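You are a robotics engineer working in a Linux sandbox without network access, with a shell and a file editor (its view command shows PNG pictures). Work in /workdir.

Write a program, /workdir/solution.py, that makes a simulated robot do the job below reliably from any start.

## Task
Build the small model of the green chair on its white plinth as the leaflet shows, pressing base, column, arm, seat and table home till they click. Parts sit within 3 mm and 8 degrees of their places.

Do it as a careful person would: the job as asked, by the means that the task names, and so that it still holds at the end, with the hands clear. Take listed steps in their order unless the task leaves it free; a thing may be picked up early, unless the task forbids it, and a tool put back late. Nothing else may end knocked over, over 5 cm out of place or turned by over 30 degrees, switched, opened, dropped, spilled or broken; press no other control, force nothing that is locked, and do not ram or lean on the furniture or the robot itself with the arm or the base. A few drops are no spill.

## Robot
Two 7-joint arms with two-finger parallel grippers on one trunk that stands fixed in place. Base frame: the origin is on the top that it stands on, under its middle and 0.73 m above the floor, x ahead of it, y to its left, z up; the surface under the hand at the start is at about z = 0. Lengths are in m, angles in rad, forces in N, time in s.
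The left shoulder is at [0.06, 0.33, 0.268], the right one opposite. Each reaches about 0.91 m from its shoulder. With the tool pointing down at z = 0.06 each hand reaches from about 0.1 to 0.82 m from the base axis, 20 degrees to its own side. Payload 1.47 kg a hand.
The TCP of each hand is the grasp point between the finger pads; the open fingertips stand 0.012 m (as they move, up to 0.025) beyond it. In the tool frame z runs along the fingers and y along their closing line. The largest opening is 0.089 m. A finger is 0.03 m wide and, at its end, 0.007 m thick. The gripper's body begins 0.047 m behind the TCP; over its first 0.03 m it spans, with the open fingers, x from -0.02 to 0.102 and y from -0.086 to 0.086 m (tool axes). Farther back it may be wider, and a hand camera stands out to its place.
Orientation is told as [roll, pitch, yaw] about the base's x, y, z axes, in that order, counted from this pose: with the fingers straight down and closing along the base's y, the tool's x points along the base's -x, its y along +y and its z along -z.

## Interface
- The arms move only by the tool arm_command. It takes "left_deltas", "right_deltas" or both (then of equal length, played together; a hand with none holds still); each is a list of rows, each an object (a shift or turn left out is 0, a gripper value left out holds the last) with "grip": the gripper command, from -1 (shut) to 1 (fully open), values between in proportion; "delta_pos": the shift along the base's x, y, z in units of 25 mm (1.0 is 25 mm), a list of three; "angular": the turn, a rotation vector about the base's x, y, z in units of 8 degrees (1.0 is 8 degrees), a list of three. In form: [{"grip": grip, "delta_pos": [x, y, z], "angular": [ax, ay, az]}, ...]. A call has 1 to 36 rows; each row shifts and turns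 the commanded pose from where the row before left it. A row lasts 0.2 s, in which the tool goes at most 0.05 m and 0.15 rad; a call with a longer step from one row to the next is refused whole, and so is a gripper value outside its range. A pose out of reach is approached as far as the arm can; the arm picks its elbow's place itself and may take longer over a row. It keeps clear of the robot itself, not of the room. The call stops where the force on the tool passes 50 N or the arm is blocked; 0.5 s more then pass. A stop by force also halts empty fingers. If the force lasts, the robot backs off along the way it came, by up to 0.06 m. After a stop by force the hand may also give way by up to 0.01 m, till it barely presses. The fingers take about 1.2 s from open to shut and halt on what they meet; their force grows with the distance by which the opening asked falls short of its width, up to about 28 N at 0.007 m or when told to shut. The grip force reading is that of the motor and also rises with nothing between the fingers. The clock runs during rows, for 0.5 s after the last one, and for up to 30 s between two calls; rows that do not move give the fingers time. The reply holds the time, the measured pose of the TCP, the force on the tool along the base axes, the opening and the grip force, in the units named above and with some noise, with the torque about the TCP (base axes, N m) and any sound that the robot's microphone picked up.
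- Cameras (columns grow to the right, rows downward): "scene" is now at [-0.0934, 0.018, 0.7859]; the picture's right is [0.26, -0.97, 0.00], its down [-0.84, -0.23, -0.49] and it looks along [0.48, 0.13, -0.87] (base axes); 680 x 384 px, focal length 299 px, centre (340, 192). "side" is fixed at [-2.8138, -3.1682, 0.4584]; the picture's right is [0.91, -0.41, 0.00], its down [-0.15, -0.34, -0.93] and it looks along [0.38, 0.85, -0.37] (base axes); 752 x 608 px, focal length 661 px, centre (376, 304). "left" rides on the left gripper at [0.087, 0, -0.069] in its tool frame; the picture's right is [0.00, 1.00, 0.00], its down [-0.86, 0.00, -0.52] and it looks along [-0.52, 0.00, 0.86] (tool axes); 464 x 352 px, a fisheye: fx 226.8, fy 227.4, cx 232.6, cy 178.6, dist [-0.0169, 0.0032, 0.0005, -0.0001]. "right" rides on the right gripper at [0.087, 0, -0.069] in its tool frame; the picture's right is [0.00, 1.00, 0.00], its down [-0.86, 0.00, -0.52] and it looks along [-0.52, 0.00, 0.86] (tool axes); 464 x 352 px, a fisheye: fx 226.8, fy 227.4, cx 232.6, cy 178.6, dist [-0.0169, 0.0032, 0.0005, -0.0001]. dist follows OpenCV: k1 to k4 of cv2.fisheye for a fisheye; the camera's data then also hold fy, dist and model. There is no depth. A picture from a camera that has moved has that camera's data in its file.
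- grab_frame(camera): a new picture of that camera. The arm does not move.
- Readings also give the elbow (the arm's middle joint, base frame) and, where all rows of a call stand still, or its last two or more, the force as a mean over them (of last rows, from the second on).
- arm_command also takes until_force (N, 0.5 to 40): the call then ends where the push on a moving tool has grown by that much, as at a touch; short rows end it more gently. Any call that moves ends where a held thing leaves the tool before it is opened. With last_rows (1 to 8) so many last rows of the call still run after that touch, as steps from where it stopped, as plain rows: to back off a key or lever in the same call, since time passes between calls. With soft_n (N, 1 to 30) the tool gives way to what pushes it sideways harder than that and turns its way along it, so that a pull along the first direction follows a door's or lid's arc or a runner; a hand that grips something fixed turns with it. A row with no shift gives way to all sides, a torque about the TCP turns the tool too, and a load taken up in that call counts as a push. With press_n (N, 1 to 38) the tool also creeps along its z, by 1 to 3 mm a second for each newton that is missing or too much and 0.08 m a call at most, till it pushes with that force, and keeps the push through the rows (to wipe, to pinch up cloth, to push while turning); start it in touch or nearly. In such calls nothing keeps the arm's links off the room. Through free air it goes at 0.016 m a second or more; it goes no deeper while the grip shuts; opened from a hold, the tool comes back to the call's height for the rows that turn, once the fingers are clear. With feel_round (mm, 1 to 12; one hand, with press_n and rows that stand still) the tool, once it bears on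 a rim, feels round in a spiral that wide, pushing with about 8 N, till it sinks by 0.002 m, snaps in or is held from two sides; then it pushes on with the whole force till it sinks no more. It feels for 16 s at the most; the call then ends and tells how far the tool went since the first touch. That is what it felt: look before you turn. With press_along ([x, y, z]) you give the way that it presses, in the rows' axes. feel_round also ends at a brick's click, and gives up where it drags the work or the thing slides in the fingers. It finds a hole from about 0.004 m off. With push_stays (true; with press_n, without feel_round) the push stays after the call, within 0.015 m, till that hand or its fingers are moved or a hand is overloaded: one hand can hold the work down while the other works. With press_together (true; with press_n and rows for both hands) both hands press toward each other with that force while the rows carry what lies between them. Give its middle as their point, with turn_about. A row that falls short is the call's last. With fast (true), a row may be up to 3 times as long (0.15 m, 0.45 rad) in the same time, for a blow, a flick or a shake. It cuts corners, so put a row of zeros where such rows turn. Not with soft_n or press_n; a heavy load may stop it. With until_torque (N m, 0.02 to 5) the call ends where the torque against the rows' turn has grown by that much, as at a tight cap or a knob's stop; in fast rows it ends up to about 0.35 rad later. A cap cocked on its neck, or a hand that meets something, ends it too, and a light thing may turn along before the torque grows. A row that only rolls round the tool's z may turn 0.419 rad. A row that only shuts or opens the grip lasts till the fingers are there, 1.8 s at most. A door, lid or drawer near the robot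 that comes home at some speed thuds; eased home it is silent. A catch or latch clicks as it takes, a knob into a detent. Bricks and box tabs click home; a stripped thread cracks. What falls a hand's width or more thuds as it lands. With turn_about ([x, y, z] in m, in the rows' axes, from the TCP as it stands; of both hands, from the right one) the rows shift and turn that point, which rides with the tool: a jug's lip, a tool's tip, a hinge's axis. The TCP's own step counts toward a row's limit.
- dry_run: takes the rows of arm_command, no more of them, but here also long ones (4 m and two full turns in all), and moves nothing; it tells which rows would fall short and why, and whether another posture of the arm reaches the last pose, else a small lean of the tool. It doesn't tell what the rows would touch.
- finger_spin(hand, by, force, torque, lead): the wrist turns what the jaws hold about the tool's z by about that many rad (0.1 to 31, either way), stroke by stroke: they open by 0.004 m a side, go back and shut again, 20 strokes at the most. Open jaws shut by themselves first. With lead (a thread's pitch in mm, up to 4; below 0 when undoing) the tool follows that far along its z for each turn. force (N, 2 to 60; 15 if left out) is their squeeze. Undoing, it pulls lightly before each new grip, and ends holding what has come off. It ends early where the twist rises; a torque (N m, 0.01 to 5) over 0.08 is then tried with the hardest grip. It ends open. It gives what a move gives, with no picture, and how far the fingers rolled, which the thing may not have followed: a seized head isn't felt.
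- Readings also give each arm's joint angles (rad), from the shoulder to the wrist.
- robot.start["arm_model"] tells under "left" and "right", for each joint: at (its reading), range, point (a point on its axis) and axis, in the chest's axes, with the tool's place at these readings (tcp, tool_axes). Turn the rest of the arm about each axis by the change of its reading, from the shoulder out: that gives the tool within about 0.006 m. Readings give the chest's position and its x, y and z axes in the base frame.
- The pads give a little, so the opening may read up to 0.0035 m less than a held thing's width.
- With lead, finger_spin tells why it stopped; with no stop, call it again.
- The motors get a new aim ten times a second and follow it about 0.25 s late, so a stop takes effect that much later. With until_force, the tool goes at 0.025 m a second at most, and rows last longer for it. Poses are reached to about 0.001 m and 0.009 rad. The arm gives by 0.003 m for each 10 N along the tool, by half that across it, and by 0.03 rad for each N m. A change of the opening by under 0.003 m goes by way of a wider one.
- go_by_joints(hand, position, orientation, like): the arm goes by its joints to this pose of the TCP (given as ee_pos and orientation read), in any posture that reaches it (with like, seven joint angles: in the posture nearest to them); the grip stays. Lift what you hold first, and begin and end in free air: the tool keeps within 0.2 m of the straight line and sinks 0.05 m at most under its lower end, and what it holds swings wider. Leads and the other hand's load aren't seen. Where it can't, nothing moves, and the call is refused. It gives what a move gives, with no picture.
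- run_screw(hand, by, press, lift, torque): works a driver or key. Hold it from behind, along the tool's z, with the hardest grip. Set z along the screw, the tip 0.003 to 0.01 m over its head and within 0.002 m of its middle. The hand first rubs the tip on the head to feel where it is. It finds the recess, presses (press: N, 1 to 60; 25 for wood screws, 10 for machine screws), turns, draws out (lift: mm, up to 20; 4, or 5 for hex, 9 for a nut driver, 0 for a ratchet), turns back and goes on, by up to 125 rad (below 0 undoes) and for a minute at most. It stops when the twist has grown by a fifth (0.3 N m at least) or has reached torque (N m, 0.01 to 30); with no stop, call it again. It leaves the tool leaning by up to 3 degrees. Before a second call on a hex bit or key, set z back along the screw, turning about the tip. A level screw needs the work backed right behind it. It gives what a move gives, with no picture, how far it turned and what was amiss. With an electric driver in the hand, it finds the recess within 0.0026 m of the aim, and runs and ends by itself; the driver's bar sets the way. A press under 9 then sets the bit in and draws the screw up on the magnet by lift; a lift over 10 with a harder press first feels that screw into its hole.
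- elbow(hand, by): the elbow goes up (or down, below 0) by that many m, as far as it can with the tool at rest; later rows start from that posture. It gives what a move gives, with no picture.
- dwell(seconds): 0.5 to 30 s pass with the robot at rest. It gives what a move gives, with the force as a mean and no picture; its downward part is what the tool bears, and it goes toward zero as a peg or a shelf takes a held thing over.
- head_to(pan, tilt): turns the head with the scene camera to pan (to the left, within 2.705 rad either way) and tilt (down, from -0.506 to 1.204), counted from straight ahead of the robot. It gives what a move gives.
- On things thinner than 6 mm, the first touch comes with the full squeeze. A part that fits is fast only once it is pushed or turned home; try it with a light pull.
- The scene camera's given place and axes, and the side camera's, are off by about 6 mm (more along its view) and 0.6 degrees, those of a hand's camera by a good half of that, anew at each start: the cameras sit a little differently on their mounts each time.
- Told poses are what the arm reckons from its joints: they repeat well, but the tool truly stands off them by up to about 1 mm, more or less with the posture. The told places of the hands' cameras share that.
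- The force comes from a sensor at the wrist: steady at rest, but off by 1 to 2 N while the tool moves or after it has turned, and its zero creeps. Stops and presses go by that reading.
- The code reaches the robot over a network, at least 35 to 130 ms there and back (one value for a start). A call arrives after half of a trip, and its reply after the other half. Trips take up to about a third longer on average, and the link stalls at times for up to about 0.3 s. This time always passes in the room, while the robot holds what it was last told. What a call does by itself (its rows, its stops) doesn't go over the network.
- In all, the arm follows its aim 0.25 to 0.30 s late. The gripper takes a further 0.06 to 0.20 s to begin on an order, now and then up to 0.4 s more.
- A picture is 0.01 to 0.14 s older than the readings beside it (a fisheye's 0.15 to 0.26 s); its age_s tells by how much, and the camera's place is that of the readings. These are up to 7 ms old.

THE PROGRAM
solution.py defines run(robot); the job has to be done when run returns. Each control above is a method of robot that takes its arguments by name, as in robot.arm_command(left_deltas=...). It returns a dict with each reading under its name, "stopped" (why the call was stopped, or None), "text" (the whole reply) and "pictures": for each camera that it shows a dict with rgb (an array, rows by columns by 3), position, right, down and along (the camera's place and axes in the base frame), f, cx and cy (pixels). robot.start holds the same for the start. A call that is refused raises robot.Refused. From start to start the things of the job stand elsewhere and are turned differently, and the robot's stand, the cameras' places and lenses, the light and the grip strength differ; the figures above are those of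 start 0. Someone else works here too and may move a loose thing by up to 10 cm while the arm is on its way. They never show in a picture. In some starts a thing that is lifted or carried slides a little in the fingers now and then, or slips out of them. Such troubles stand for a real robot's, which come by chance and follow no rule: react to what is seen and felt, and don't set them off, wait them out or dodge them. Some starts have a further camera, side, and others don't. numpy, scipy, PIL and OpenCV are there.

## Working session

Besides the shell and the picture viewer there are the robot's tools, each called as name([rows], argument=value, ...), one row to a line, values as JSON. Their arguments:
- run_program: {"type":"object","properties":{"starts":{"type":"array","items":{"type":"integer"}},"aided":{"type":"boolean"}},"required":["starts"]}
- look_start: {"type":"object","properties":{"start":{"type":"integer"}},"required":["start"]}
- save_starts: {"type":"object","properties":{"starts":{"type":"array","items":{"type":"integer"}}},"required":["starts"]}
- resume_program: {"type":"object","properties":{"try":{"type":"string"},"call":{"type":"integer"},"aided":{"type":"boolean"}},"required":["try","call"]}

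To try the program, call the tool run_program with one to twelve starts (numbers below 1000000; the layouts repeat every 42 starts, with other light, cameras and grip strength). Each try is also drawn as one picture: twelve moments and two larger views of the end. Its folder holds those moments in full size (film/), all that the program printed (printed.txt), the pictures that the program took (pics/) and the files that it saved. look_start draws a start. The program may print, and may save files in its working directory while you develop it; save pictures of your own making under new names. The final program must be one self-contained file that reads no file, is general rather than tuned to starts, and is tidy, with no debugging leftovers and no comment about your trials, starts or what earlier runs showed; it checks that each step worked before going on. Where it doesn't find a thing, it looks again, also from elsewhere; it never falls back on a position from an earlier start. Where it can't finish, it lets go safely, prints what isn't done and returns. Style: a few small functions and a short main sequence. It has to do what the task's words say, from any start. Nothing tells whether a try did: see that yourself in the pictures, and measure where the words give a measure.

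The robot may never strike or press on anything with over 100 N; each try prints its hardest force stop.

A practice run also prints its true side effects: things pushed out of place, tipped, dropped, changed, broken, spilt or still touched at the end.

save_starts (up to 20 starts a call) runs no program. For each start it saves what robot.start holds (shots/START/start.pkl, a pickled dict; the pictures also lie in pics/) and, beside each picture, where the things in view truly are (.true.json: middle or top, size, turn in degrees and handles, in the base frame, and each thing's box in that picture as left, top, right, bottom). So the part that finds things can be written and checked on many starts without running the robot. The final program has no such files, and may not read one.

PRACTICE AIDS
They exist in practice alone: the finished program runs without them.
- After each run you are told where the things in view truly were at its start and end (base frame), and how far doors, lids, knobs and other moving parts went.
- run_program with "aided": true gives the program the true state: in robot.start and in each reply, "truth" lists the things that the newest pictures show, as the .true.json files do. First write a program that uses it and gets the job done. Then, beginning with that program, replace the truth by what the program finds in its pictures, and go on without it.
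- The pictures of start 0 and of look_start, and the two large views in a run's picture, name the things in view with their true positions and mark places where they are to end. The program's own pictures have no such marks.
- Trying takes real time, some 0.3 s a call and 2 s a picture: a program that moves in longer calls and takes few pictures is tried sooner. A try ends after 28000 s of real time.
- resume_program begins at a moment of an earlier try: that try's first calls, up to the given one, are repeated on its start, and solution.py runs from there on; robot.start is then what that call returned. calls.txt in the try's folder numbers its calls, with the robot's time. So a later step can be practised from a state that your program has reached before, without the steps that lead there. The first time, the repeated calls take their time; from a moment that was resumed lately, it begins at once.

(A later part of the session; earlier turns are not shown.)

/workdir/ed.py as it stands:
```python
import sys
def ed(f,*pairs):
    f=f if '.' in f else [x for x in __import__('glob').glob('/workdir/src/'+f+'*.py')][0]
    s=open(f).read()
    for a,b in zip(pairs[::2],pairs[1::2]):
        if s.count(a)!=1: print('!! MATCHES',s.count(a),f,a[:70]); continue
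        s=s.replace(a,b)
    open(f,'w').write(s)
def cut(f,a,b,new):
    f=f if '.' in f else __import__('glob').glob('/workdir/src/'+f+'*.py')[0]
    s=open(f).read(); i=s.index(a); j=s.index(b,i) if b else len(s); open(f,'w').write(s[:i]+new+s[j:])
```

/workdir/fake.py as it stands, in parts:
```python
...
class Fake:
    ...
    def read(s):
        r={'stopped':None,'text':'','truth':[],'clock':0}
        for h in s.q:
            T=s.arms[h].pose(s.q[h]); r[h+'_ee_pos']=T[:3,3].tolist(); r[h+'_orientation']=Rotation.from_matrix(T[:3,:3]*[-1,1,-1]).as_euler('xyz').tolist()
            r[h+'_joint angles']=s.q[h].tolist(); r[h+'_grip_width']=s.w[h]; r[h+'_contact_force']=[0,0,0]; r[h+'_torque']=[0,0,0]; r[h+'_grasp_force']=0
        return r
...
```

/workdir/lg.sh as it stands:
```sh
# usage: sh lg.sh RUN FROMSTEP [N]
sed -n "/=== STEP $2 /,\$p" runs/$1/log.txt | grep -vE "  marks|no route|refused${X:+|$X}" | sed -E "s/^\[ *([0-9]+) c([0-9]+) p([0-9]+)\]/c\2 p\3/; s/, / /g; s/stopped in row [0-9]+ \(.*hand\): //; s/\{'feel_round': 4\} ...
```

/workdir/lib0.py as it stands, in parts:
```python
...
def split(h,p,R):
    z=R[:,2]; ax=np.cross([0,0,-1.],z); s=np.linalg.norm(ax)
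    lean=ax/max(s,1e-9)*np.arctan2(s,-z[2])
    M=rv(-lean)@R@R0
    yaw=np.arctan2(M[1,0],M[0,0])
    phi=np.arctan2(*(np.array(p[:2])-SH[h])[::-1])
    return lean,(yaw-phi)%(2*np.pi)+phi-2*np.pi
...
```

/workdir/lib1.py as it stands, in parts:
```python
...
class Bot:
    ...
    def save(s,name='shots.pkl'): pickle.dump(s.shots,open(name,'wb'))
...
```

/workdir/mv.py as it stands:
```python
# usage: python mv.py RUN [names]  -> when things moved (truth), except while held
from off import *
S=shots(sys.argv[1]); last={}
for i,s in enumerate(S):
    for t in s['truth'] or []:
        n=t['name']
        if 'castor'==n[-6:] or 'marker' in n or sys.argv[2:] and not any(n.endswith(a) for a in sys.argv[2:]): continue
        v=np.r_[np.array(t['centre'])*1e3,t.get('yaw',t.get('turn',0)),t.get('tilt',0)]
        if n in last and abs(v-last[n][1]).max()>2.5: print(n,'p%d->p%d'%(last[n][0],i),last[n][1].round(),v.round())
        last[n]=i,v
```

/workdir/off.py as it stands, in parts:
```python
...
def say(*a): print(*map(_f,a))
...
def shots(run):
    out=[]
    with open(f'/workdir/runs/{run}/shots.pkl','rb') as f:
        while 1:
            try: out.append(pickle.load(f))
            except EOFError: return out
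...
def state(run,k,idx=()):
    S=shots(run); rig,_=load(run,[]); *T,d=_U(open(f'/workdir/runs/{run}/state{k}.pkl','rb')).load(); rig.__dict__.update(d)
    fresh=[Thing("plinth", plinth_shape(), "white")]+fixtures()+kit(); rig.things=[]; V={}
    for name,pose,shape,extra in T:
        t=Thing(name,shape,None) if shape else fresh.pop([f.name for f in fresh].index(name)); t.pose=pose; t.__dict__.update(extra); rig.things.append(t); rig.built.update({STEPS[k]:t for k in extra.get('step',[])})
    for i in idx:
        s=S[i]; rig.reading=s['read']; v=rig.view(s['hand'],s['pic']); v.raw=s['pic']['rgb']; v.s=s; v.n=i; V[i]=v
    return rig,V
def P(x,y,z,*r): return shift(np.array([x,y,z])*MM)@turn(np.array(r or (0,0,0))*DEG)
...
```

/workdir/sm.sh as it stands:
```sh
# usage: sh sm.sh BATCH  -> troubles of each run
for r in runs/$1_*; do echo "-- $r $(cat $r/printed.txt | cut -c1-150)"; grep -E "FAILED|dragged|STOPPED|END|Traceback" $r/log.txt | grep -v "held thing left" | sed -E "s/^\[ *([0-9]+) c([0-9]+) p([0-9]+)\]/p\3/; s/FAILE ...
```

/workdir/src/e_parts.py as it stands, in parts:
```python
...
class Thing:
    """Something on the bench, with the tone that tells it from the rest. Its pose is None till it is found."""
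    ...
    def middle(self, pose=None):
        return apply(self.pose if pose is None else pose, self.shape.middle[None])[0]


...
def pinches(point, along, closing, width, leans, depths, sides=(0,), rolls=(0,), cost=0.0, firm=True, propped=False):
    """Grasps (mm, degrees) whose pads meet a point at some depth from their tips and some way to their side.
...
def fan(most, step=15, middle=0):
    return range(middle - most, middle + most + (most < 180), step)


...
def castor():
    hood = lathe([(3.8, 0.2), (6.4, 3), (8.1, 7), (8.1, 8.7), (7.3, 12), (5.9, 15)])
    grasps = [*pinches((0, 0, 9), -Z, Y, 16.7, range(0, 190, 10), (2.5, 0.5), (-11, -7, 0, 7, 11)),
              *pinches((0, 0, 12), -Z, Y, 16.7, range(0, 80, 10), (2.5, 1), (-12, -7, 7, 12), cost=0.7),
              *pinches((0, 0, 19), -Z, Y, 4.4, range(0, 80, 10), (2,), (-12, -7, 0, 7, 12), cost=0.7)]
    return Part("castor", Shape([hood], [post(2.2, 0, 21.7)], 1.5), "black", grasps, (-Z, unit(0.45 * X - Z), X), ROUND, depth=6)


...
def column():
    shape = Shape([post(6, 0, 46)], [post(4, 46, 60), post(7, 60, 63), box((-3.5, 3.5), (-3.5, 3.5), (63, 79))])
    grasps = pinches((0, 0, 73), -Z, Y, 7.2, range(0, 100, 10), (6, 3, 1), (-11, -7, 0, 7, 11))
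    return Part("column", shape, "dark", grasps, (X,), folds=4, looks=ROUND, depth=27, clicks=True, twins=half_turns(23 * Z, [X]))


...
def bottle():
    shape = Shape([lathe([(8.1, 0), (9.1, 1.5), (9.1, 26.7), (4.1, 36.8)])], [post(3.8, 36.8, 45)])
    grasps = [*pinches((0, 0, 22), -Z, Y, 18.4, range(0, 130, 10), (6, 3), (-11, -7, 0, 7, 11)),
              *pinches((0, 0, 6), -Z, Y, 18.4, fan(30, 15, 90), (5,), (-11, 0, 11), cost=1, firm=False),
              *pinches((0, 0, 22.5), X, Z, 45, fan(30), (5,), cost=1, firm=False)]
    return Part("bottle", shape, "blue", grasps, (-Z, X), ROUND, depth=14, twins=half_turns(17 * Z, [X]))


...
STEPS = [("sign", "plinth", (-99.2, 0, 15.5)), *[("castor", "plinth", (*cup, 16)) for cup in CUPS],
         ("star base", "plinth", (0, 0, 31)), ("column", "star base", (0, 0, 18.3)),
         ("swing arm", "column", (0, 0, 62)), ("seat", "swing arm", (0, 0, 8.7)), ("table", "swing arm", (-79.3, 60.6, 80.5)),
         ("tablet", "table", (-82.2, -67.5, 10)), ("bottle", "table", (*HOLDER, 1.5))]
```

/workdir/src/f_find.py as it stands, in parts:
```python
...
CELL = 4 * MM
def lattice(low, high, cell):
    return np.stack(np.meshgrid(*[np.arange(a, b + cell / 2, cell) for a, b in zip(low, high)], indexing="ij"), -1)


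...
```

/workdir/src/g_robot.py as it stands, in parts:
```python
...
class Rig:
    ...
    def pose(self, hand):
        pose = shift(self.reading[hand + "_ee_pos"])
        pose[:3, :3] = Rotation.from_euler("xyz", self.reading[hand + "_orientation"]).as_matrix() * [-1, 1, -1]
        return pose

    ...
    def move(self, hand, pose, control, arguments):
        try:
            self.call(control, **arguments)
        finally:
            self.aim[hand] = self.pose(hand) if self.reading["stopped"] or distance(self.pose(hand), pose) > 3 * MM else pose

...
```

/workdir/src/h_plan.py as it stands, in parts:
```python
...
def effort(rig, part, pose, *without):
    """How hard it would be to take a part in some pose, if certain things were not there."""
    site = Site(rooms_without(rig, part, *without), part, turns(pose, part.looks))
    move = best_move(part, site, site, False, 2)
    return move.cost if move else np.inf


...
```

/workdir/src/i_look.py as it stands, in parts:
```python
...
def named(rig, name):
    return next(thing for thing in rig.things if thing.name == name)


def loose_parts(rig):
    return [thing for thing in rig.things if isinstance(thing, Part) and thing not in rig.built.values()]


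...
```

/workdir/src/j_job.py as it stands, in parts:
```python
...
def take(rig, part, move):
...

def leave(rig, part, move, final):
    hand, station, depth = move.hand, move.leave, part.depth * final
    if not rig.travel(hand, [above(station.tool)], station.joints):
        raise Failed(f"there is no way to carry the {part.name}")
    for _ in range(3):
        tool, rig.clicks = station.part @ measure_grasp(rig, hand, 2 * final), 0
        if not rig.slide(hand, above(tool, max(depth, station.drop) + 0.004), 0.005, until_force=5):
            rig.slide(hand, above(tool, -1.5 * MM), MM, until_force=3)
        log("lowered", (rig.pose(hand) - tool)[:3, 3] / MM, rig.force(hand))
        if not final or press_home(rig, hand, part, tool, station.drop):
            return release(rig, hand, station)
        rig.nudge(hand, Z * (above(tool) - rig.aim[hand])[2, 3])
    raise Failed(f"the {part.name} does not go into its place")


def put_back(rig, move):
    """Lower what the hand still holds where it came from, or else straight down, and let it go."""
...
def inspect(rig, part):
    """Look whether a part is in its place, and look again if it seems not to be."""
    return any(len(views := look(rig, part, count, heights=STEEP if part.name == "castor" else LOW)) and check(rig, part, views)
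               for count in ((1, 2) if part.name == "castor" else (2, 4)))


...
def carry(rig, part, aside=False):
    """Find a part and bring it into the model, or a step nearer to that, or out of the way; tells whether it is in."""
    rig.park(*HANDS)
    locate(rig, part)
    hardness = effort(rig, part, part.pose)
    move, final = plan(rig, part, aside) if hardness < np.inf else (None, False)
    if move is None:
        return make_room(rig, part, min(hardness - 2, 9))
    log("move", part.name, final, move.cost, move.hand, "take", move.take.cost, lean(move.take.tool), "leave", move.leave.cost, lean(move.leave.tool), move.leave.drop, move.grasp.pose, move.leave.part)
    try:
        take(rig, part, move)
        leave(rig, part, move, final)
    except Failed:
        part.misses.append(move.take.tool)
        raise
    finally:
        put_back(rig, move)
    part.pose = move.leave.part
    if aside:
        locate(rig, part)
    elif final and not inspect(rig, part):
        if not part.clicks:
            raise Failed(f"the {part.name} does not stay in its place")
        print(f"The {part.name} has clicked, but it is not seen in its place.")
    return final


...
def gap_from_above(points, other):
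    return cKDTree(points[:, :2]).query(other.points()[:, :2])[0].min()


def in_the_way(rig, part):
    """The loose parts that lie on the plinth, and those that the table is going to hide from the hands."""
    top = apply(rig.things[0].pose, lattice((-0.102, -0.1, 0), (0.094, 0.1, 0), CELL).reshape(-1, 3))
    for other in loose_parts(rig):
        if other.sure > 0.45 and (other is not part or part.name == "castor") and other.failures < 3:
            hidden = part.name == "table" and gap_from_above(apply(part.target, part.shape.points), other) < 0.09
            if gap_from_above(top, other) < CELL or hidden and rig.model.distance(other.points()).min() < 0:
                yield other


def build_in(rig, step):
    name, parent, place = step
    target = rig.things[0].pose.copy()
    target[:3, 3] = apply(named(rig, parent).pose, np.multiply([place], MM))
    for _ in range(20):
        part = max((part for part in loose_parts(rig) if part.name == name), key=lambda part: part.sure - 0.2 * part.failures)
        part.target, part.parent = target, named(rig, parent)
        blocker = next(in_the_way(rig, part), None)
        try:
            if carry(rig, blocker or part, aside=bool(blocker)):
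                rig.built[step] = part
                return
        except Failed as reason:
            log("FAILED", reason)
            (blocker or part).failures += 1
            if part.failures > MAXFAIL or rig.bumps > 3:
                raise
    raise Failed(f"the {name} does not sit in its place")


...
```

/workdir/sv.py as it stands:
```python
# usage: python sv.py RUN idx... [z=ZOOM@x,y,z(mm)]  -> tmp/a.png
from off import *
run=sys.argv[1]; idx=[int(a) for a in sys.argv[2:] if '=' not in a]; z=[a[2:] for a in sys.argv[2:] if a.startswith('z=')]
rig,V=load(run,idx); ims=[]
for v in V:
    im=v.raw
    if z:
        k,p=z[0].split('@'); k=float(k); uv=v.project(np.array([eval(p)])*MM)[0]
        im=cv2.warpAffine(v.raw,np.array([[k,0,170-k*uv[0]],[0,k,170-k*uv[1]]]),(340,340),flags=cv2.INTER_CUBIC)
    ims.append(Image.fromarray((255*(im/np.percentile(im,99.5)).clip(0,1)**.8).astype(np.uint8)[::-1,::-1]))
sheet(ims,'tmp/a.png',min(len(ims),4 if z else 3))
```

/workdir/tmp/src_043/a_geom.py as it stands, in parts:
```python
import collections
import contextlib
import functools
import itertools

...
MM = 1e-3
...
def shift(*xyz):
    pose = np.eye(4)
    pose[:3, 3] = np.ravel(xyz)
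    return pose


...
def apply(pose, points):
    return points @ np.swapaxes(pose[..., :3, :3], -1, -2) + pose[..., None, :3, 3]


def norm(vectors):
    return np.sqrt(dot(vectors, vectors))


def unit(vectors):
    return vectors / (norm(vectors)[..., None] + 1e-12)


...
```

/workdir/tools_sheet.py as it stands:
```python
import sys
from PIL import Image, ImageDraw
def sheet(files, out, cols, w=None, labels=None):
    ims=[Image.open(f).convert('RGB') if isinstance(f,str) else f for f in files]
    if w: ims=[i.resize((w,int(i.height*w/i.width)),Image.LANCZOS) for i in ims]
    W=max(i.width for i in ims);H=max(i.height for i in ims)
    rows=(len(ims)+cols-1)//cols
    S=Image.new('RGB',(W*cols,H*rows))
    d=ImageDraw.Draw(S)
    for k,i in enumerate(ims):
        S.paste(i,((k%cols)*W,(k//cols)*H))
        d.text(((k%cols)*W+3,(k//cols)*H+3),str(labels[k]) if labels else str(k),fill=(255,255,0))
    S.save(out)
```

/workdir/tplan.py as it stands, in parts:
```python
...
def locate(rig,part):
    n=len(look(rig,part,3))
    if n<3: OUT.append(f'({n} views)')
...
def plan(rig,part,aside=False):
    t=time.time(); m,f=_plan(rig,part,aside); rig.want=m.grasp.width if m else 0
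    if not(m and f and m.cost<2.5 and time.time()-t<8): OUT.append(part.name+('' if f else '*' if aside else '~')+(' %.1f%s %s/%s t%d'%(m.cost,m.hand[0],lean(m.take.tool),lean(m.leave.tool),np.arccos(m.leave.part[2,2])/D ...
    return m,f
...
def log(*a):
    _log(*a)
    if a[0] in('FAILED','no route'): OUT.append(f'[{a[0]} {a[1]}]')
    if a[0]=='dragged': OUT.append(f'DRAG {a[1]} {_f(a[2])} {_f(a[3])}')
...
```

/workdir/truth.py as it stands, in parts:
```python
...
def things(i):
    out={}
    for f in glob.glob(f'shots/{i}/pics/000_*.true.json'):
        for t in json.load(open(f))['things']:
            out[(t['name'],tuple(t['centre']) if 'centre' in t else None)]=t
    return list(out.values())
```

run_program(starts=[3,5,6,9,10,13,34], aided=true)

```text
start 3: the program ran to its end; ended at 1725 s after 968 calls; force stops 0; side effects: none; picture: runs/048_start3/film.png
truly, at the start (base frame, m): model castor middle [0.205, 0.299, 0.011], turned -172.0 degrees; model castor middle [0.162, 0.233, 0.011], turned -28.0 degrees; model castor middle [0.221, 0.084, 0.011], turned -30.0 degrees; model castor middle [0.153, 0.17, 0.011], turned 165.0 degrees; model castor middle [0.287, 0.223, 0.011], turned -30.0 degrees; model tablet middle [0.276, 0.014, 0.03], turned -90.0 degrees; model bottle middle [0.206, 0.15, 0.023], turned 164.0 degrees; model sign middle [0.228, 0.014, 0.027], turned -90.0 degrees; model star base middle [0.439, -0.017, 0.022], turned -94.0 degrees; model column middle [0.303, 0.506, 0.051], turned -91.0 degrees; model swing arm middle [0.162, 0.444, 0.043], turned 62.0 degrees; model seat middle [0.352, 0.391, 0.07], turned 99.0 degrees; model table middle [0.272, -0.115, 0.027], turned -90.0 degrees; model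 parts board middle [0.339, 0.435, 0.014], turned -91.0 degrees; model table rest middle [0.274, -0.068, 0.014], turned -90.0 degrees; leaflet middle [0.635, 0.204, 0.133], turned -90.0 degrees
truly, at the end (base frame, m): model castor middle [0.344, 0.252, 0.027], turned 95.0 degrees; model castor middle [0.489, 0.204, 0.027], turned 96.0 degrees; model tablet middle [0.247, 0.197, 0.219], turned -90.0 degrees; model bottle middle [0.226, 0.261, 0.217], turned 129.0 degrees; model sign middle [0.31, 0.204, 0.031], turned -90.0 degrees; model star base middle [0.403, 0.2, 0.054], turned 126.0 degrees; model swing arm middle [0.37, 0.233, 0.155], turned -90.0 degrees; model seat middle [0.414, 0.204, 0.18], turned -90.0 degrees; model table middle [0.276, 0.212, 0.2], turned -90.0 degrees; lamp post middle [0.434, -0.301, 0.097], turned -90.0 degrees
truly, parts that move: display table bottle holder slides from 0 (shut) to 86 (open) mm: 0 at the start, 0 to 0 on the way, 0 at the end

start 5: the program ran to its end; ended at 1705 s after 928 calls; force stops 0; side effects: none; picture: runs/048_start5/film.png
truly, at the start (base frame, m): model castor middle [0.15, -0.079, 0.011], turned -118.0 degrees; model castor middle [0.195, 0.235, 0.011], turned 111.0 degrees; model castor middle [0.187, 0.333, 0.011], turned 110.0 degrees; model castor middle [0.154, 0.214, 0.011], turned -47.0 degrees; model castor middle [0.164, -0.15, 0.011], turned -102.0 degrees; model tablet middle [0.276, -0.086, 0.03], turned -90.0 degrees; model bottle middle [0.181, -0.115, 0.023], turned 129.0 degrees; model sign middle [0.228, -0.086, 0.027], turned -90.0 degrees; model star base middle [0.436, -0.139, 0.022], turned -86.0 degrees; model column middle [0.338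, 0.401, 0.051], turned -89.0 degrees; model swing arm middle [0.125, 0.016, 0.043], turned 20.0 degrees; model seat middle [0.445, 0.324, 0.077], turned -89.0 degrees; model table middle [0.317, 0.043, 0.022], turned -170.0 degrees; leaflet middle [0.635, 0.104, 0.133], turned -90.0 degrees; model parts board middle [0.377, 0.332, 0.014], turned -89.0 degrees; model table rest middle [0.274, -0.168, 0.014], turned -90.0 degrees
truly, at the end (base frame, m): model castor middle [0.433, 0.181, 0.027], turned -59.0 degrees; model castor middle [0.344, 0.151, 0.027], turned -167.0 degrees; model tablet middle [0.247, 0.098, 0.219], turned -90.0 degrees; model bottle middle [0.225, 0.159, 0.217], turned 93.0 degrees; model sign middle [0.31, 0.104, 0.031], turned -90.0 degrees; model star base middle [0.411, 0.097, 0.054], turned -162.0 degrees; model swing arm middle [0.37, 0.133, 0.155], turned -90.0 degrees; model seat middle [0.414, 0.104, 0.18], turned -90.0 degrees; model table middle [0.276, 0.111, 0.2], turned -90.0 degrees; lamp post middle [0.434, -0.401, 0.097], turned -90.0 degrees
truly, parts that move: display table bottle holder slides from 0 (shut) to 86 (open) mm: 0 at the start, 0 to 0 on the way, 0 at the end

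start 6: the program ran to its end; ended at 1876 s after 985 calls; force stops 0; side effects: none; picture: runs/048_start6/film.png
truly, at the start (base frame, m): model castor middle [0.186, 0.329, 0.011], turned 105.0 degrees; model castor middle [0.196, 0.247, 0.011], turned -112.0 degrees; model castor middle [0.187, 0.369, 0.011], turned 128.0 degrees; model castor middle [0.168, 0.13, 0.011], turned 134.0 degrees; model tablet middle [0.227, -0.007, 0.03], turned -90.0 degrees; model bottle middle [0.135, 0.177, 0.023], turned -52.0 degrees; model sign middle [0.179, -0.007, 0.027], turned -90.0 degrees; model star base middle [0.408, -0.057, 0.022], turned -73.0 degrees; model column middle [0.329, 0.517, 0.051], turned -93.0 degrees; model swing arm middle [0.235, 0.48, 0.055], turned 156.0 degrees; model seat middle [0.404, 0.368, 0.072], turned 96.0 degrees; model table middle [0.142, -0.159, 0.018], turned -3.0 degrees; model parts board middle [0.362, 0.445, 0.014], turned -93.0 degrees; leaflet middle [0.635, 0.204, 0.133], turned -90.0 degrees; board marker middle [0.342, -0.239, 0.071], turned -90.0 degrees; model table rest middle [0.225, -0.09, 0.014], turned -90.0 degrees
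truly, at the end (base frame, m): model castor middle [0.344, 0.251, 0.027], turned -132.0 degrees; model castor middle [0.434, 0.28, 0.027], turned -69.0 degrees; model castor middle [0.489, 0.204, 0.027], turned -143.0 degrees; model tablet middle [0.248, 0.197, 0.219], turned -90.0 degrees; model bottle middle [0.227, 0.261, 0.217], turned -136.0 degrees; model sign middle [0.31, 0.204, 0.031], turned -90.0 degrees; model star base middle [0.403, 0.2, 0.054], turned 126.0 degrees; model swing arm middle [0.37, 0.233, 0.155], turned -90.0 degrees; model seat middle [0.414, 0.204, 0.18], turned -90.0 degrees; model table middle [0.277, 0.212, 0.2], turned -90.0 degrees; lamp post middle [0.434, -0.301, 0.097], turned -90.0 degrees
truly, parts that move: display table bottle holder slides from 0 (shut) to 86 (open) mm: 0 at the start, 0 to 0 on the way, 0 at the end

start 9: the program ran to its end; ended at 2346 s after 1389 calls; force stops 0; side effects: none; picture: runs/048_start9/film.png
truly, at the start (base frame, m): model castor middle [0.152, 0.619, 0.011], turned 175.0 degrees; model castor middle [0.194, 0.574, 0.011], turned -32.0 degrees; model castor middle [0.158, 0.484, 0.011], turned 159.0 degrees; model castor middle [0.195, 0.626, 0.011], turned -91.0 degrees; model castor middle [0.259, 0.457, 0.024], turned -75.0 degrees; model tablet middle [0.233, 0.304, 0.03], turned -90.0 degrees; model bottle middle [0.284, 0.374, 0.023], turned -166.0 degrees; model sign middle [0.185, 0.304, 0.027], turned -90.0 degrees; model star base middle [0.424, 0.224, 0.022], turned -172.0 degrees; model column middle [0.326, 0.8, 0.051], turned -90.0 degrees; model swing arm middle [0.122, 0.724, 0.043], turned 44.0 degrees; model seat middle [0.532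, 0.792, 0.06], turned 92.0 degrees; model table middle [0.167, 0.171, 0.02], turned -91.0 degrees; lamp post middle [0.434, -0.001, 0.097], turned -90.0 degrees; board marker middle [0.342, 0.061, 0.071], turned -90.0 degrees; board marker middle [0.342, 0.001, 0.071], turned -90.0 degrees
truly, at the end (base frame, m): model castor middle [0.434, 0.58, 0.027], turned -122.0 degrees; model castor middle [0.344, 0.456, 0.027], turned -120.0 degrees; model castor middle [0.344, 0.551, 0.027], turned -37.0 degrees; model tablet middle [0.248, 0.498, 0.22], turned -90.0 degrees; model bottle middle [0.613, 0.334, 0.012], turned -21.0 degrees; model sign middle [0.31, 0.504, 0.031], turned -90.0 degrees; model star base middle [0.411, 0.497, 0.054], turned -162.0 degrees; model column middle [0.409, 0.504, 0.089], turned 0.0 degrees; model swing arm middle [0.37, 0.533, 0.155], turned -91.0 degrees; model seat middle [0.414, 0.504, 0.18], turned -89.0 degrees; model table middle [0.277, 0.512, 0.2], turned -90.0 degrees; leaflet middle [0.59, -0.321, 0.2], turned -90.0 degrees
truly, parts that move: display table bottle holder slides from 0 (shut) to 86 (open) mm: 0 at the start, 0 to 0 on the way, 0 at the end
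Stopped, as the bottle is nowhere to be seen. Not built in: bottle

start 10: the program ran to its end; ended at 2125 s after 1079 calls; force stops 0; side effects: none; picture: runs/048_start10/film.png
truly, at the start (base frame, m): model castor middle [0.186, 0.087, 0.011], turned -77.0 degrees; model castor middle [0.173, 0.253, 0.011], turned -65.0 degrees; model castor middle [0.145, 0.095, 0.011], turned -154.0 degrees; model castor middle [0.194, 0.159, 0.008], turned -96.0 degrees; model tablet middle [0.266, -0.084, 0.03], turned -89.0 degrees; model bottle middle [0.161, 0.041, 0.023], turned 117.0 degrees; model star base middle [0.43, -0.126, 0.022], turned -93.0 degrees; model column middle [0.324, 0.419, 0.051], turned -90.0 degrees; model swing arm middle [0.315, 0.226, 0.026], turned 31.0 degrees; model seat middle [0.429, 0.294, 0.073], turned 21.0 degrees; model table middle [0.264, -0.214, 0.027], turned -89.0 degrees; leaflet middle [0.635, 0.104, 0.133], turned -90.0 degrees; model parts board middle [0.361, 0.349, 0.014], turned -90.0 degrees; model table rest middle [0.265, -0.167, 0.014], turned -89.0 degrees; lamp post middle [0.434, -0.401, 0.097], turned -90.0 degrees; board marker middle [0.342, -0.339, 0.071], turned -90.0 degrees
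truly, at the end (base frame, m): model castor middle [0.344, 0.057, 0.027], turned 97.0 degrees; model castor middle [0.345, 0.151, 0.027], turned 73.0 degrees; model castor middle [0.434, 0.18, 0.027], turned -171.0 degrees; model castor middle [0.488, 0.101, 0.025], turned -15.0 degrees; model castor middle [0.434, 0.028, 0.027], turned 95.0 degrees; model tablet middle [0.266, -0.084, 0.03], turned -89.0 degrees; model bottle middle [0.161, 0.041, 0.023], turned 117.0 degrees; model sign middle [0.31, 0.104, 0.031], turned -90.0 degrees; model star base middle [0.489, 0.236, 0.059], turned 6.0 degrees; model column middle [0.511, 0.243, 0.032], turned 108.0 degrees; model swing arm middle [0.564, -0.231, 0.009], turned -83.0 degrees; model seat middle [0.428, 0.294, 0.073], turned 23.0 degrees; model table middle [0.264, -0.214, 0.027], turned -89.0 degrees; lamp post middle [0.434, -0.401, 0.097], turned -90.0 degrees
truly, parts that move: display table bottle holder slides from 0 (shut) to 86 (open) mm: 0 at the start, 0 to 0 on the way, 0 at the end
Stopped, as the swing arm does not go into its place. Not built in: swing arm, seat, table, tablet, bottle

start 13: the program ran to its end; ended at 1693 s after 943 calls; force stops 0; side effects: none; picture: runs/048_start13/film.png
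truly, at the start (base frame, m): model castor middle [0.226, 0.324, 0.011], turned -100.0 degrees; model castor middle [0.169, 0.385, 0.011], turned -118.0 degrees; model castor middle [0.166, 0.298, 0.011], turned -170.0 degrees; model castor middle [0.36, 0.076, 0.011], turned 81.0 degrees; model castor middle [0.278, 0.124, 0.008], turned -85.0 degrees; model tablet middle [0.248, 0.013, 0.03], turned -90.0 degrees; model bottle middle [0.144, 0.227, 0.023], turned 141.0 degrees; model sign middle [0.2, 0.013, 0.027], turned -90.0 degrees; model star base middle [0.435, -0.05, 0.022], turned -96.0 degrees; model column middle [0.324, 0.519, 0.051], turned -90.0 degrees; model swing arm middle [0.157, 0.131, 0.043], turned -44.0 degrees; model seat middle [0.416, 0.348, 0.068], turned -170.0 degrees; model table middle [0.158, -0.143, 0.019], turned -62.0 degrees; leaflet middle [0.635, 0.204, 0.133], turned -90.0 degrees; board marker middle [0.342, -0.239, 0.071], turned -90.0 degrees; model table rest middle [0.246, -0.069, 0.014], turned -90.0 degrees
truly, at the end (base frame, m): model castor middle [0.488, 0.204, 0.027], turned 51.0 degrees; model castor middle [0.434, 0.28, 0.027], turned 153.0 degrees; model castor middle [0.344, 0.252, 0.027], turned 17.0 degrees; model tablet middle [0.248, 0.197, 0.219], turned -90.0 degrees; model bottle middle [0.226, 0.26, 0.217], turned -64.0 degrees; model sign middle [0.31, 0.204, 0.031], turned -90.0 degrees; model star base middle [0.403, 0.2, 0.054], turned 126.0 degrees; model swing arm middle [0.37, 0.233, 0.155], turned -90.0 degrees; model seat middle [0.414, 0.204, 0.18], turned -91.0 degrees; model table middle [0.276, 0.211, 0.2], turned -90.0 degrees; lamp post middle [0.434, -0.301, 0.097], turned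 -90.0 degrees
truly, parts that move: display table bottle holder slides from 0 (shut) to 86 (open) mm: 0 at the start, 0 to 0 on the way, 0 at the end

start 34: the program ran to its end; ended at 1091 s after 611 calls; force stops 0; side effects: none; picture: runs/048_start34/film.png
truly, at the start (base frame, m): model castor middle [0.2, 0.171, 0.011], turned 172.0 degrees; model castor middle [0.194, 0.106, 0.011], turned 148.0 degrees; model castor middle [0.149, 0.108, 0.011], turned 144.0 degrees; model castor middle [0.189, 0.031, 0.011], turned -160.0 degrees; model castor middle [0.253, 0.145, 0.023], turned 46.0 degrees; model tablet middle [0.287, 0.024, 0.03], turned -90.0 degrees; model bottle middle [0.154, 0.251, 0.023], turned 171.0 degrees; model sign middle [0.239, 0.024, 0.027], turned -90.0 degrees; model star base middle [0.442, -0.031, 0.022], turned -90.0 degrees; model column middle [0.261, 0.516, 0.051], turned -93.0 degrees; model swing arm middle [0.229, 0.367, 0.055], turned 103.0 degrees; model seat middle [0.475, 0.479, 0.06], turned -83.0 degrees; model table middle [0.199, -0.14, 0.017], turned -16.0 degrees; leaflet middle [0.635, 0.204, 0.133], turned -90.0 degrees; model parts board middle [0.295, 0.444, 0.014], turned -93.0 degrees; castor strip middle [0.239, 0.204, 0.007], turned -90.0 degrees
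truly, at the end (base frame, m): model castor middle [0.524, 0.19, 0.008], turned -48.0 degrees; model castor middle [0.489, 0.204, 0.027], turned -168.0 degrees; model castor middle [0.433, 0.28, 0.027], turned 39.0 degrees; model tablet middle [0.287, 0.024, 0.03], turned -90.0 degrees; model bottle middle [0.154, 0.251, 0.023], turned 171.0 degrees; model sign middle [0.31, 0.204, 0.031], turned -90.0 degrees; model star base middle [0.442, -0.031, 0.022], turned -90.0 degrees; model column middle [0.261, 0.516, 0.051], turned -93.0 degrees; model swing arm middle [0.229, 0.367, 0.055], turned 103.0 degrees; model seat middle [0.475, 0.479, 0.06], turned -83.0 degrees; model table middle [0.199, -0.14, 0.017], turned -16.0 degrees; lamp post middle [0.434, -0.301, 0.097], turned -90.0 degrees
truly, parts that move: display table bottle holder slides from 0 (shut) to 86 (open) mm: 0 at the start, 0 to 0 on the way, 0 at the end
Stopped, as no hand can grasp the castor. Not built in: castor, star base, column, swing arm, seat, table, tablet, bottle
```

```bash
cd /workdir && sh sm.sh 048
```

```text
-- runs/048_start10 Stopped, as the swing arm does not go into its place. Not built in: swing arm, seat, table, tablet, bottle
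p32 swing arm slipped;p115 fingers did not close on the swing arm;p128 swing arm does not go into its place;p148 swing arm is nowhere to be seen;p166 swing arm does not go into its place;p179 swing arm does not go into its place;p192 swing arm does not go into its place;p192 END cpu 276;
-- runs/048_start13 
p175 END cpu 248.6;
-- runs/048_start3 
p183 END cpu 196.9;
-- runs/048_start34 Stopped, as no hand can grasp the castor. Not built in: castor, star base, column, swing arm, seat, table, tablet, bottle
p57 castor slipped;p70 castor slipped;p90 castor is nowhere to be seen;p94 no hand can grasp the castor;p105 no hand can grasp the castor;p125 castor is nowhere to be seen;p129 no hand can grasp the castor;p133 no hand can grasp the castor;p137 no hand can grasp the castor;p137 END cpu 233.3;
-- runs/048_start5 
p64 no hand can grasp the castor;p177 END cpu 230.7;
-- runs/048_start6 
p59 castor slipped;p140 dragged;p146 dragged;p186 END cpu 223.4;
-- runs/048_start9 Stopped, as the bottle is nowhere to be seen. Not built in: bottle
p123 bottle slipped;p126 dragged;p177 bottle is nowhere to be seen;p208 bottle is nowhere to be seen;p228 bottle is nowhere to be seen;p259 bottle is nowhere to be seen;p289 bottle is nowhere to be seen;p320 bottle is nowhere to be seen;p320 END cpu 262.2;
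```

```bash
cd /workdir && export OMP_NUM_THREADS=1 && X="pregrasp|in hand|vs truth|stem|width" W=170 sh lg.sh 048_start10 6 30; python mv.py 048_start10 "star base" | head
```

```text
c488 p94 === STEP 6 star base cpu 155.5
c502 p97 star base 0.59 0.90 <[422.1 -125.5 -1.4] [-0.2 0.0 -2.5]>
c502 p97 move star base True 0.01 left take 4.18e-05 0° leave 0.01 0° 0 <[0.0 0.0 59.5] [180.0 -0.0 0.0]> <[409.0 103.8 31.0] [0.0 -0.0 -144.0]>
c524 p101 heard snap
c524 p101 lowered [-0.50 1.28 -1.30] [0.1 1.7 -1.6]
c539 p103 check 0.78 [0.4 -0.0 -2.0] t0/0
c539 p103 sits? star base [0.06 0.26 -0.99] 0.36
c539 p103 === STEP 7 column cpu 181.6
c552 p106 column 0.50 0.77 <[323.4 419.2 12.0] [-0.0 -0.0 -0.0]>
c552 p106 move column True 0.25 right take 0.13 20° leave 0.12 20° 0 <[6.3 0.0 90.4] [177.3 -0.0 -31.3]> <[409.1 104.2 48.3] [-0.0 0.0 90.0]>
c581 p109 lowered [0.44 -0.16 24.21] [-0.2 -0.2 0.1]
c582 p109 felt 1 [0.14 -0.16 1.71] [-0.06 -0.14 0.06] [-0.1 0.1 0.7] sank
c583 p109 straight [0.14 -0.26 1.71] [-0.06 -0.14 0.06] [0.0 0.0 0.3]
c584 p109 pressed 3 [0.24 0.03 1.51] [-0.18 -0.14 0.06] [-0.3 -0.7 2.5] None
c585 p109 heard snap
c585 p109 straight [0.04 0.43 0.51] [-0.01 0.12 0.08] [-0.5 0.3 2.5]
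c586 p109 pressed 5 [0.14 0.33 0.51] [0.21 0.23 0.04] [-1.9 0.7 4.4] None
c597 p111 check 0.52 [0.3 -0.5 -1.1] t0/0
c597 p111 sits? column [0.11 -0.78 0.05] 0.17
c597 p111 === STEP 8 swing arm cpu 188.5
c615 p114 swing arm 0.47 0.56 <[410.2 208.6 28.6] [104.6 15.1 72.6]>
c615 p114 move swing arm True 3.70 left take 1.41 21° leave 1.91 75° 0 <[-17.9 39.4 9.8] [-40.3 -121.0 92.9]> <[409.3 103.6 110.4] [-0.0 -0.0 -0.0]>
c626 p115 FAILED the fingers did not close on the swing arm as they should
c639 p118 swing arm 0.43 0.77 <[411.2 210.4 28.3] [96.6 11.6 75.8]>
c639 p118 move swing arm True 3.67 left take 1.37 14° leave 1.91 75° 0 <[-17.9 39.4 9.8] [-40.3 -121.0 92.9]> <[409.3 103.6 110.4] [-0.0 -0.0 -0.0]>
c649 p119 heard pop
c664 p122 lowered [2.39 -1.51 42.39] [0.1 0.0 -0.1]
c665 p122 felt 1 [2.39 -1.01 40.79] [0.58 0.61 -1.65] [0.4 0.2 1.6] None
c666 p122 straight [0.79 -1.31 40.59] [-0.17 0.02 0.06] [0.6 -0.1 0.9]
c667 p122 pressed 3 [1.09 -1.41 40.29] [-0.26 0.08 0.06] [0.5 0.1 2.4] None
model star base p97->p98 [ 430. -126.   22.  -93.    0.] [ 413.   97.   99. -162.    0.]
model star base p100->p101 [ 413.   97.   99. -162.    0.] [ 411.   97.   54. -162.    0.]
model star base p118->p119 [ 411.   97.   54. -162.    0.] [416. 126.  60.  97. 128.]
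model star base p121->p122 [416. 126.  60.  97. 128.] [412. 135.  60. 109. 128.]
model star base p124->p125 [412. 135.  60. 109. 128.] [417. 141.  60. 117. 128.]
model star base p127->p128 [417. 141.  60. 117. 128.] [507. 182.  52.  -6. 137.]
model star base p151->p152 [507. 182.  52.  -6. 137.] [488. 202.  52. -25. 136.]
model star base p172->p173 [488. 202.  52. -25. 136.] [488. 219.  58.  -8. 142.]
model star base p175->p176 [488. 219.  58.  -8. 142.] [486. 233.  59.   5. 139.]
model star base p178->p179 [486. 233.  59.   5. 139.] [489. 236.  59.   6. 139.]
```

```bash
cd /workdir && export OMP_NUM_THREADS=1 && python mv.py 048_start9 bottle | head -5; X="pregrasp|in hand|vs truth|stem|width" W=170 sh lg.sh 048_start9 10 8; cat > best.py <<'E'
# usage: python best.py RUN x,y,z dx,dy,dz [n] [from] -> indices of the views that see a point most nearly from a direction
from off import *
S=shots(sys.argv[1]); p=np.array(eval(sys.argv[2]))*MM; d=unit(np.array(eval(sys.argv[3]),float)); n=int(sys.argv[4]); f=int(sys.argv[5])
sc=[unit(s['pic']['position']-p)@d-norm(s['pic']['position']-p)-9*(unit(p-s['pic']['position'])@s['pic']['along']<.75)-9*(i<f) for i,s in enumerate(S)]
print(*np.argsort(sc)[::-1][:n])
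E
python sv.py 048_start9 $(python best.py 048_start9 613,334,12 -.2,-1,.3 4 124) z=1.5@613,334,40; cp tmp/a.png tmp/b.png; python sv.py 048_start34 90 91 92 93 z=2@524,190,8; python -c "
from PIL import Image
a,b=Image.open('tmp/b.png'),Image.open('tmp/a.png'); c=Image.new('RGB',(a.width,a.height+b.height)); c.paste(a,(0,0)); c.paste(b,(0,a.height)); c.save('tmp/a.png')"; grep -E "p(94|105|129)\] castor" runs/048_start34/log.txt | cut -c1-100
```

```text
model bottle p122->p123 [ 284.  374.   23. -166.    0.] [613. 334.  12. -21.  90.]
c604 p119 === STEP 10 table cpu 126
c620 p122 bottle 0.60 0.92 <[283.1 373.2 0.4] [-0.6 0.9 170.6]>
c620 p122 move bottle False 4.29 left take 2.72 1° leave 0.57 0° 0 <[0.0 0.0 40.5] [180.0 -0.0 0.0]> <[606.1 135.4 0.0] [0.0 0.0 -0.0]>
c635 p123 heard thud
c636 p123 FAILED the bottle slipped out of the fingers
c649 p126 table 0.73 0.87 <[221.3 224.3 22.9] [0.3 -11.1 -0.7]>
c656 p126 dragged left <[141.5 196.6 41.2] [-0.0 -150.0 -0.0]> <[171.5 196.6 41.2] [-0.0 -150.0 -0.0]>
c668 p129 table 0.74 0.75 <[251.9 222.5 19.9] [-0.1 -0.3 -2.1]>
[ 683 c426 p94] castor 0.6009 0.6494 <[522.1, 182.2, 4.3] [-47.5, 35.5, 73.7]> 0.6146 0.6333 <[514.9
[ 796 c492 p105] castor 0.5865 0.671 <[515.2, 183.8, 8.0] [-30.8, 79.5, 28.8]> 0.5865 0.6184 <[529.3
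[ 945 c573 p129] castor 0.5609 0.6093 <[514.7, 184.3, 9.4] [-41.7, 84.3, 12.4]> 0.5609 0.6085 <[513.
```

View /workdir/tmp/a.png

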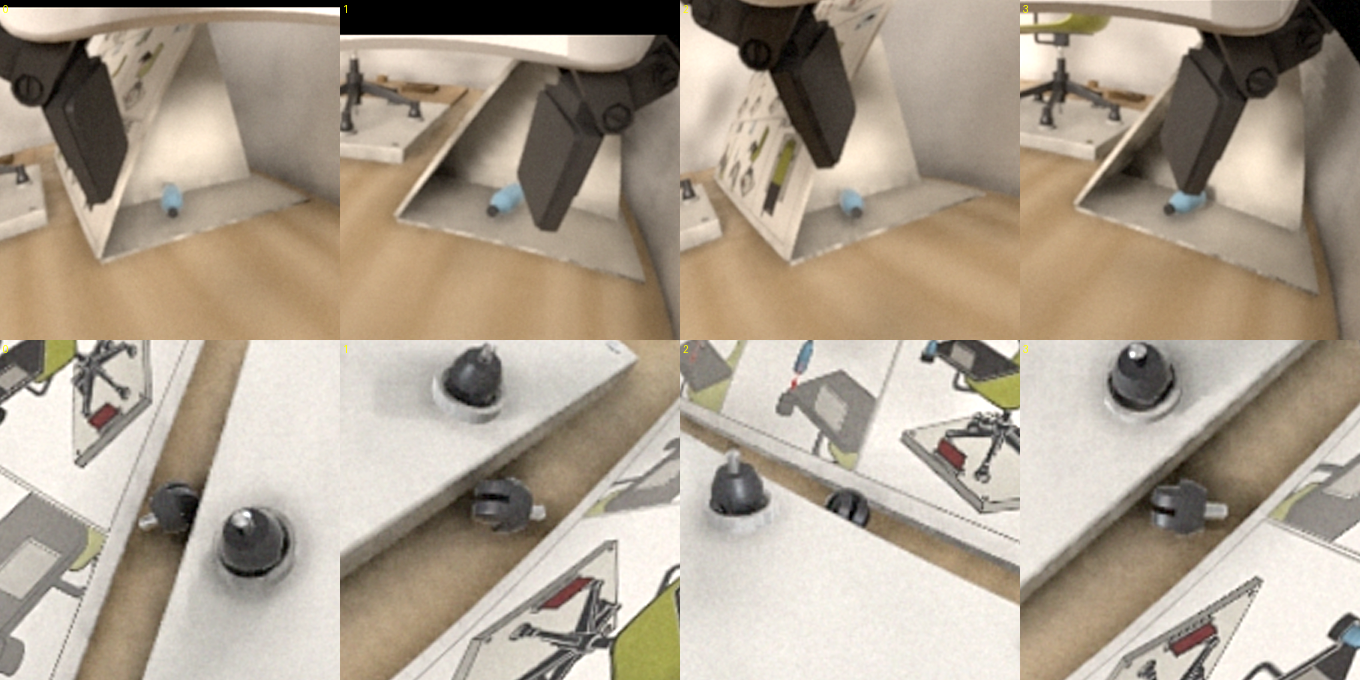

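```bash
cd /workdir && export OMP_NUM_THREADS=1 && python - <<'E'
from ed import *
ed('e','''              *pinches((0, 0, 19), -Z, Y, 4.4, range(0, 80, 10), (2,), (-12, -7, 0, 7, 12), cost=0.7)]
''','''              *pinches((0, 0, 19), -Z, Y, 4.4, range(0, 80, 10), (2,), (-12, -7, 0, 7, 12), cost=0.7),
              *pinches((0, 0, 10), X, Z, 22, fan(45), (2,), (-11, 0, 11), fan(75), cost=2, firm=False)]
''',
'''    grasps = pinches((0, 0, 73), -Z, Y, 7.2, range(0, 100, 10), (6, 3, 1), (-11, -7, 0, 7, 11))
''','''    grasps = [*pinches((0, 0, 73), -Z, Y, 7.2, range(0, 100, 10), (6, 3, 1), (-11, -7, 0, 7, 11)),
              *pinches((0, 0, 25), X, Y, 12.2, fan(45), (3,), (-11, 0, 11), cost=1, firm=False),
              *pinches((0, 0, 39.5), X, Z, 79, fan(45), (2,), (-11, 0, 11), cost=2, firm=False)]
''',
'''X, Z, 45, fan(30), (5,), cost=1, firm=False)]''','''X, Z, 45, fan(45), (5, 2), (-11, 0, 11), cost=1, firm=False)]''')
ed('j','''    finally:
        put_back(rig, move)
    part.pose = move.leave.part
    if aside:
        locate(rig, part)
    elif final and not inspect(rig, part):''','''    finally:
        put_back(rig, move)
        if aside:
            locate(rig, part)
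    if final and not inspect(rig, part):''',
'''        leave(rig, part, move, final)
''','''        leave(rig, part, move, final)
        part.pose = move.leave.part
''')
cut('j','def in_the_way','def build_in','''def in_the_way(rig, part):
    """The loose parts that lie on the plinth, and those that the table is going to hide from the hands."""
    top = apply(rig.things[0].pose, lattice((-0.102, -0.1, 0), (0.094, 0.1, 0), CELL).reshape(-1, 3))
    later = copy.copy(rig)
    later.things = [Thing(part.name, part.shape, None, part.target) if thing is part else thing for thing in rig.things]
    for other in loose_parts(rig):
        if other.pose is not None and (other is not part or part.name == "castor") and other.failures < 3:
            hidden = part.name == "table" and effort(later, other, other.pose) > max(effort(rig, other, other.pose), 3) + 4
            if hidden or gap_from_above(top, other) < CELL:
                yield other


''')
ed('a','import contextlib\n','import contextlib\nimport copy\n')
E
cat tplan.py; cat > tmp/t1.py <<'E'
import sys,re; sys.path.insert(0,'/workdir')
from off import *
rig,V=state('048_start34',5,[]); c=[p for p in loose_parts(rig) if p.name=='castor'][0]; c.target=rig.things[0].pose@shift(np.array(STEPS[5][2])*MM)
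for p in (P(515.2,183.8,8,-30.8,79.5,28.8),P(522.1,182.2,4.3,-47.5,35.5,73.7),P(520,184,8,90,0,0),P(532,184,8,90,0,0)):
    c.pose=p; t0=time.time(); e=effort(rig,c,p); m,f=plan(rig,c) if e<99 else (None,0); say(e,m and m.take.tool,m and m.leave.part,time.time()-t0)
for run in sorted(glob.glob('runs/04[678]*/state10.pkl')):
    run=run.split('/')[1]; rig,V=state(run,10,[]); t=named(rig,'table'); t.target=named(rig,'swing arm').pose@shift(np.array(STEPS[10][2])*MM)
    later = copy.copy(rig); later.things = [Thing(t.name, t.shape, None, t.target) if thing is t else thing for thing in rig.things]
    b=named(rig,'bottle'); b.target=t.target@shift(np.array(STEPS[12][2])*MM); t0=time.time(); e=effort(later,b,b.pose); m,f=plan(later,b) if e<99 else (None,0)
    say(run,(b.middle()-rig.things[0].pose[:3,3]*Y)*1e3//1,effort(rig,b,b.pose),e,m and m.cost,f,round(time.time()-t0),'aside' if 'move bottle False' in open(f'runs/{run}/log.txt').read() else '')
E
timeout 570 python tmp/t1.py
```

```text
# offline: plan all steps for surveyed layouts with a kinematic dummy (no pictures)
from off import *
import off
from off import _f
G=off.__dict__; VERBOSE[0]='-v' in sys.argv
def dummy(run):
    rig,_=load(run,[]); rig.reading=dict(rig.reading)
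    if os.path.exists(f'runs/{run}/state0.pkl'): rig,_=state(run,0); rig.reading=dict(rig.reading); rig.parked={}
    else:
        *T,rig.walls=pickle.load(open(f'tmp/{run}.found','rb')); fresh=[Thing("plinth", plinth_shape(), "white")]+fixtures()+kit()
        for name,pose,c in T:
            t=Thing(name,Shape([c],spacing=8),None) if c is not None else fresh.pop([f.name for f in fresh].index(name)); t.pose=pose; t.sure=.8; rig.things.append(t)
        low,high=bench_box(rig,0)
        rig.things.append(Thing("unseen", Shape([box((200, 750), (-300, -20), (0, 190))], spacing=15), None, shift(Y * low[1])))
        rig.model = Thing("model", Shape([box((-300, 125), (-125, 140), (0, 240))]), None, rig.things[0].pose)
    def setq(h,q):
        T=rig.arms[h].pose(q); rig.reading.update({h+'_ee_pos':T[:3,3],h+'_orientation':Rotation.from_matrix(T[:3,:3]*[-1,1,-1]).as_euler('xyz'),h+'_joint angles':q}); rig.aim[h]=T
        for hh,(p,g) in rig.loads.items(): p.pose=rig.pose(hh)@inv(g)
    def swing(h,q): setq(h,q); rig.n+=1; return True
    def slide(h,pose,*a,**k):
        Q=rig.arms[h].postures(pose,0); setq(h,Q[norm(Q-rig.joints(h)).argmin()]); rig.clicks+=1; return False
    def grip(h,w,rest=0): rig.reading[h+'_grip_width']=w or rig.want; return w or rig.want
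    def picture(h): return types.SimpleNamespace(eye=(rig.pose(h)@CAMERA)[:3,3])
    rig.swing,rig.slide,rig.grip,rig.picture,rig.n=swing,slide,grip,picture,0
    return rig
OUT=[]
def locate(rig,part):
    n=len(look(rig,part,3))
    if n<3: OUT.append(f'({n} views)')
def measure_grasp(rig,hand,k):
    n=len(look(rig,rig.loads[hand][0],k,taken=[rig.picture(hand)]))
    if n<2 and k: OUT.append(f'({rig.loads[hand][0].name[:4]} own)')
    return rig.loads[hand][1]
_plan=plan
def plan(rig,part,aside=False):
    t=time.time(); m,f=_plan(rig,part,aside); rig.want=m.grasp.width if m else 0
    if not(m and f and m.cost<2.5 and time.time()-t<8): OUT.append(part.name+('' if f else '*' if aside else '~')+(' %.1f%s %s/%s t%d'%(m.cost,m.hand[0],lean(m.take.tool),lean(m.leave.tool),np.arccos(m.leave.part[2,2])/DEG) if m else ' NONE')+' %ds'%(time.time()-t))
    return m,f
_log=log
def log(*a):
    _log(*a)
    if a[0] in('FAILED','no route'): OUT.append(f'[{a[0]} {a[1]}]')
    if a[0]=='dragged': OUT.append(f'DRAG {a[1]} {_f(a[2])} {_f(a[3])}')
G.update(locate=locate,measure_grasp=measure_grasp,plan=plan,log=log,agreement=lambda *a:1,fit=lambda *a,**k:a[1],vs_truth=lambda *a:'',press_home=lambda *a:True,check=lambda *a:True,MAXFAIL=2)
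if __name__=='__main__':
  for run in [a for a in sys.argv[1:] if a!='-v'] or SURVEYS:
    rig=dummy(run); OUT.clear(); t0=time.time()
    try:
        build(rig,STEPS)
    except Failed as e: OUT.append('STOP '+str(e))
    print(run,'%ds %d swings:'%(time.time()-t0,rig.n),' | '.join(OUT),flush=True)
5.006 <[524.8, 189.1, 34.0] [-176.0, 10.0, -33.7]> <[521.2, -180.6, 7.3] [-69.8, 76.6, 107.1]> 48.94
4.967 <[522.0, 196.3, 40.7] [118.0, -108.4, 24.4]> <[431.9, 127.5, 16.0] [-0.0, -0.0, -105.2]> 6.041
4.019 <[518.3, 174.0, 33.0] [173.9, 0.0, 46.6]> <[598.9, -175.8, 8.1] [-93.2, 50.0, 93.2]> 49.55
4.473 <[526.2, 174.0, 29.7] [-0.0, 165.0, -0.0]> <[591.5, -81.3, 8.1] [96.0, 47.1, -96.0]> 45.98
046_start11 [157.0, -268.0, 22.0] 1.103 1.103 1.493 True 4 
046_start16 [275.0, -131.0, 22.0] 0.4719 1.527 1.044 True 3 aside
046_start17 [157.0, -254.0, 22.0] 1.053 1.053 1.366 True 3 
046_start18 [182.0, 88.0, 22.0] 1.061 3.673 None False 8 aside
046_start20 [425.0, -129.0, 19.0] 1.589 1.589 0.6675 True 3 
046_start22 [179.0, -136.0, 22.0] 0.8406 0.8406 0.6075 True 4 
047_start1 [180.0, -75.0, 20.0] 1.266 2.441 3.148 False 18 aside
047_start12 [297.0, -121.0, 22.0] 0.6017 2.553 1.052 True 7 aside
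047_start14 [271.0, -137.0, 22.0] 0.7645 1.692 1.14 True 10 
047_start2 [153.0, 57.0, 23.0] 1.381 4.165 4.916 False 77 aside
047_start26 [355.0, -124.0, 19.0] 0.7634 0.7634 0.9847 True 2 aside
047_start4 [159.0, 50.0, 23.0] 0.7188 2.135 12.18 False 36 aside
047_start40 [178.0, 51.0, 22.0] 0.4742 2.216 14.19 False 41 aside
048_start13 [144.0, 21.0, 17.0] 2.685 3.514 2.417 True 6 aside
048_start3 [205.0, -56.0, 22.0] 0.3832 1.648 4.164 False 17 aside
048_start5 [180.0, -220.0, 22.0] 0.21 0.21 1.055 True 3 
048_start6 [134.0, -28.0, 19.0] 1.609 1.966 1.176 True 10 
048_start9 [283.0, -130.0, 22.0] 5.06 5.06 1.68 True 5 aside
```

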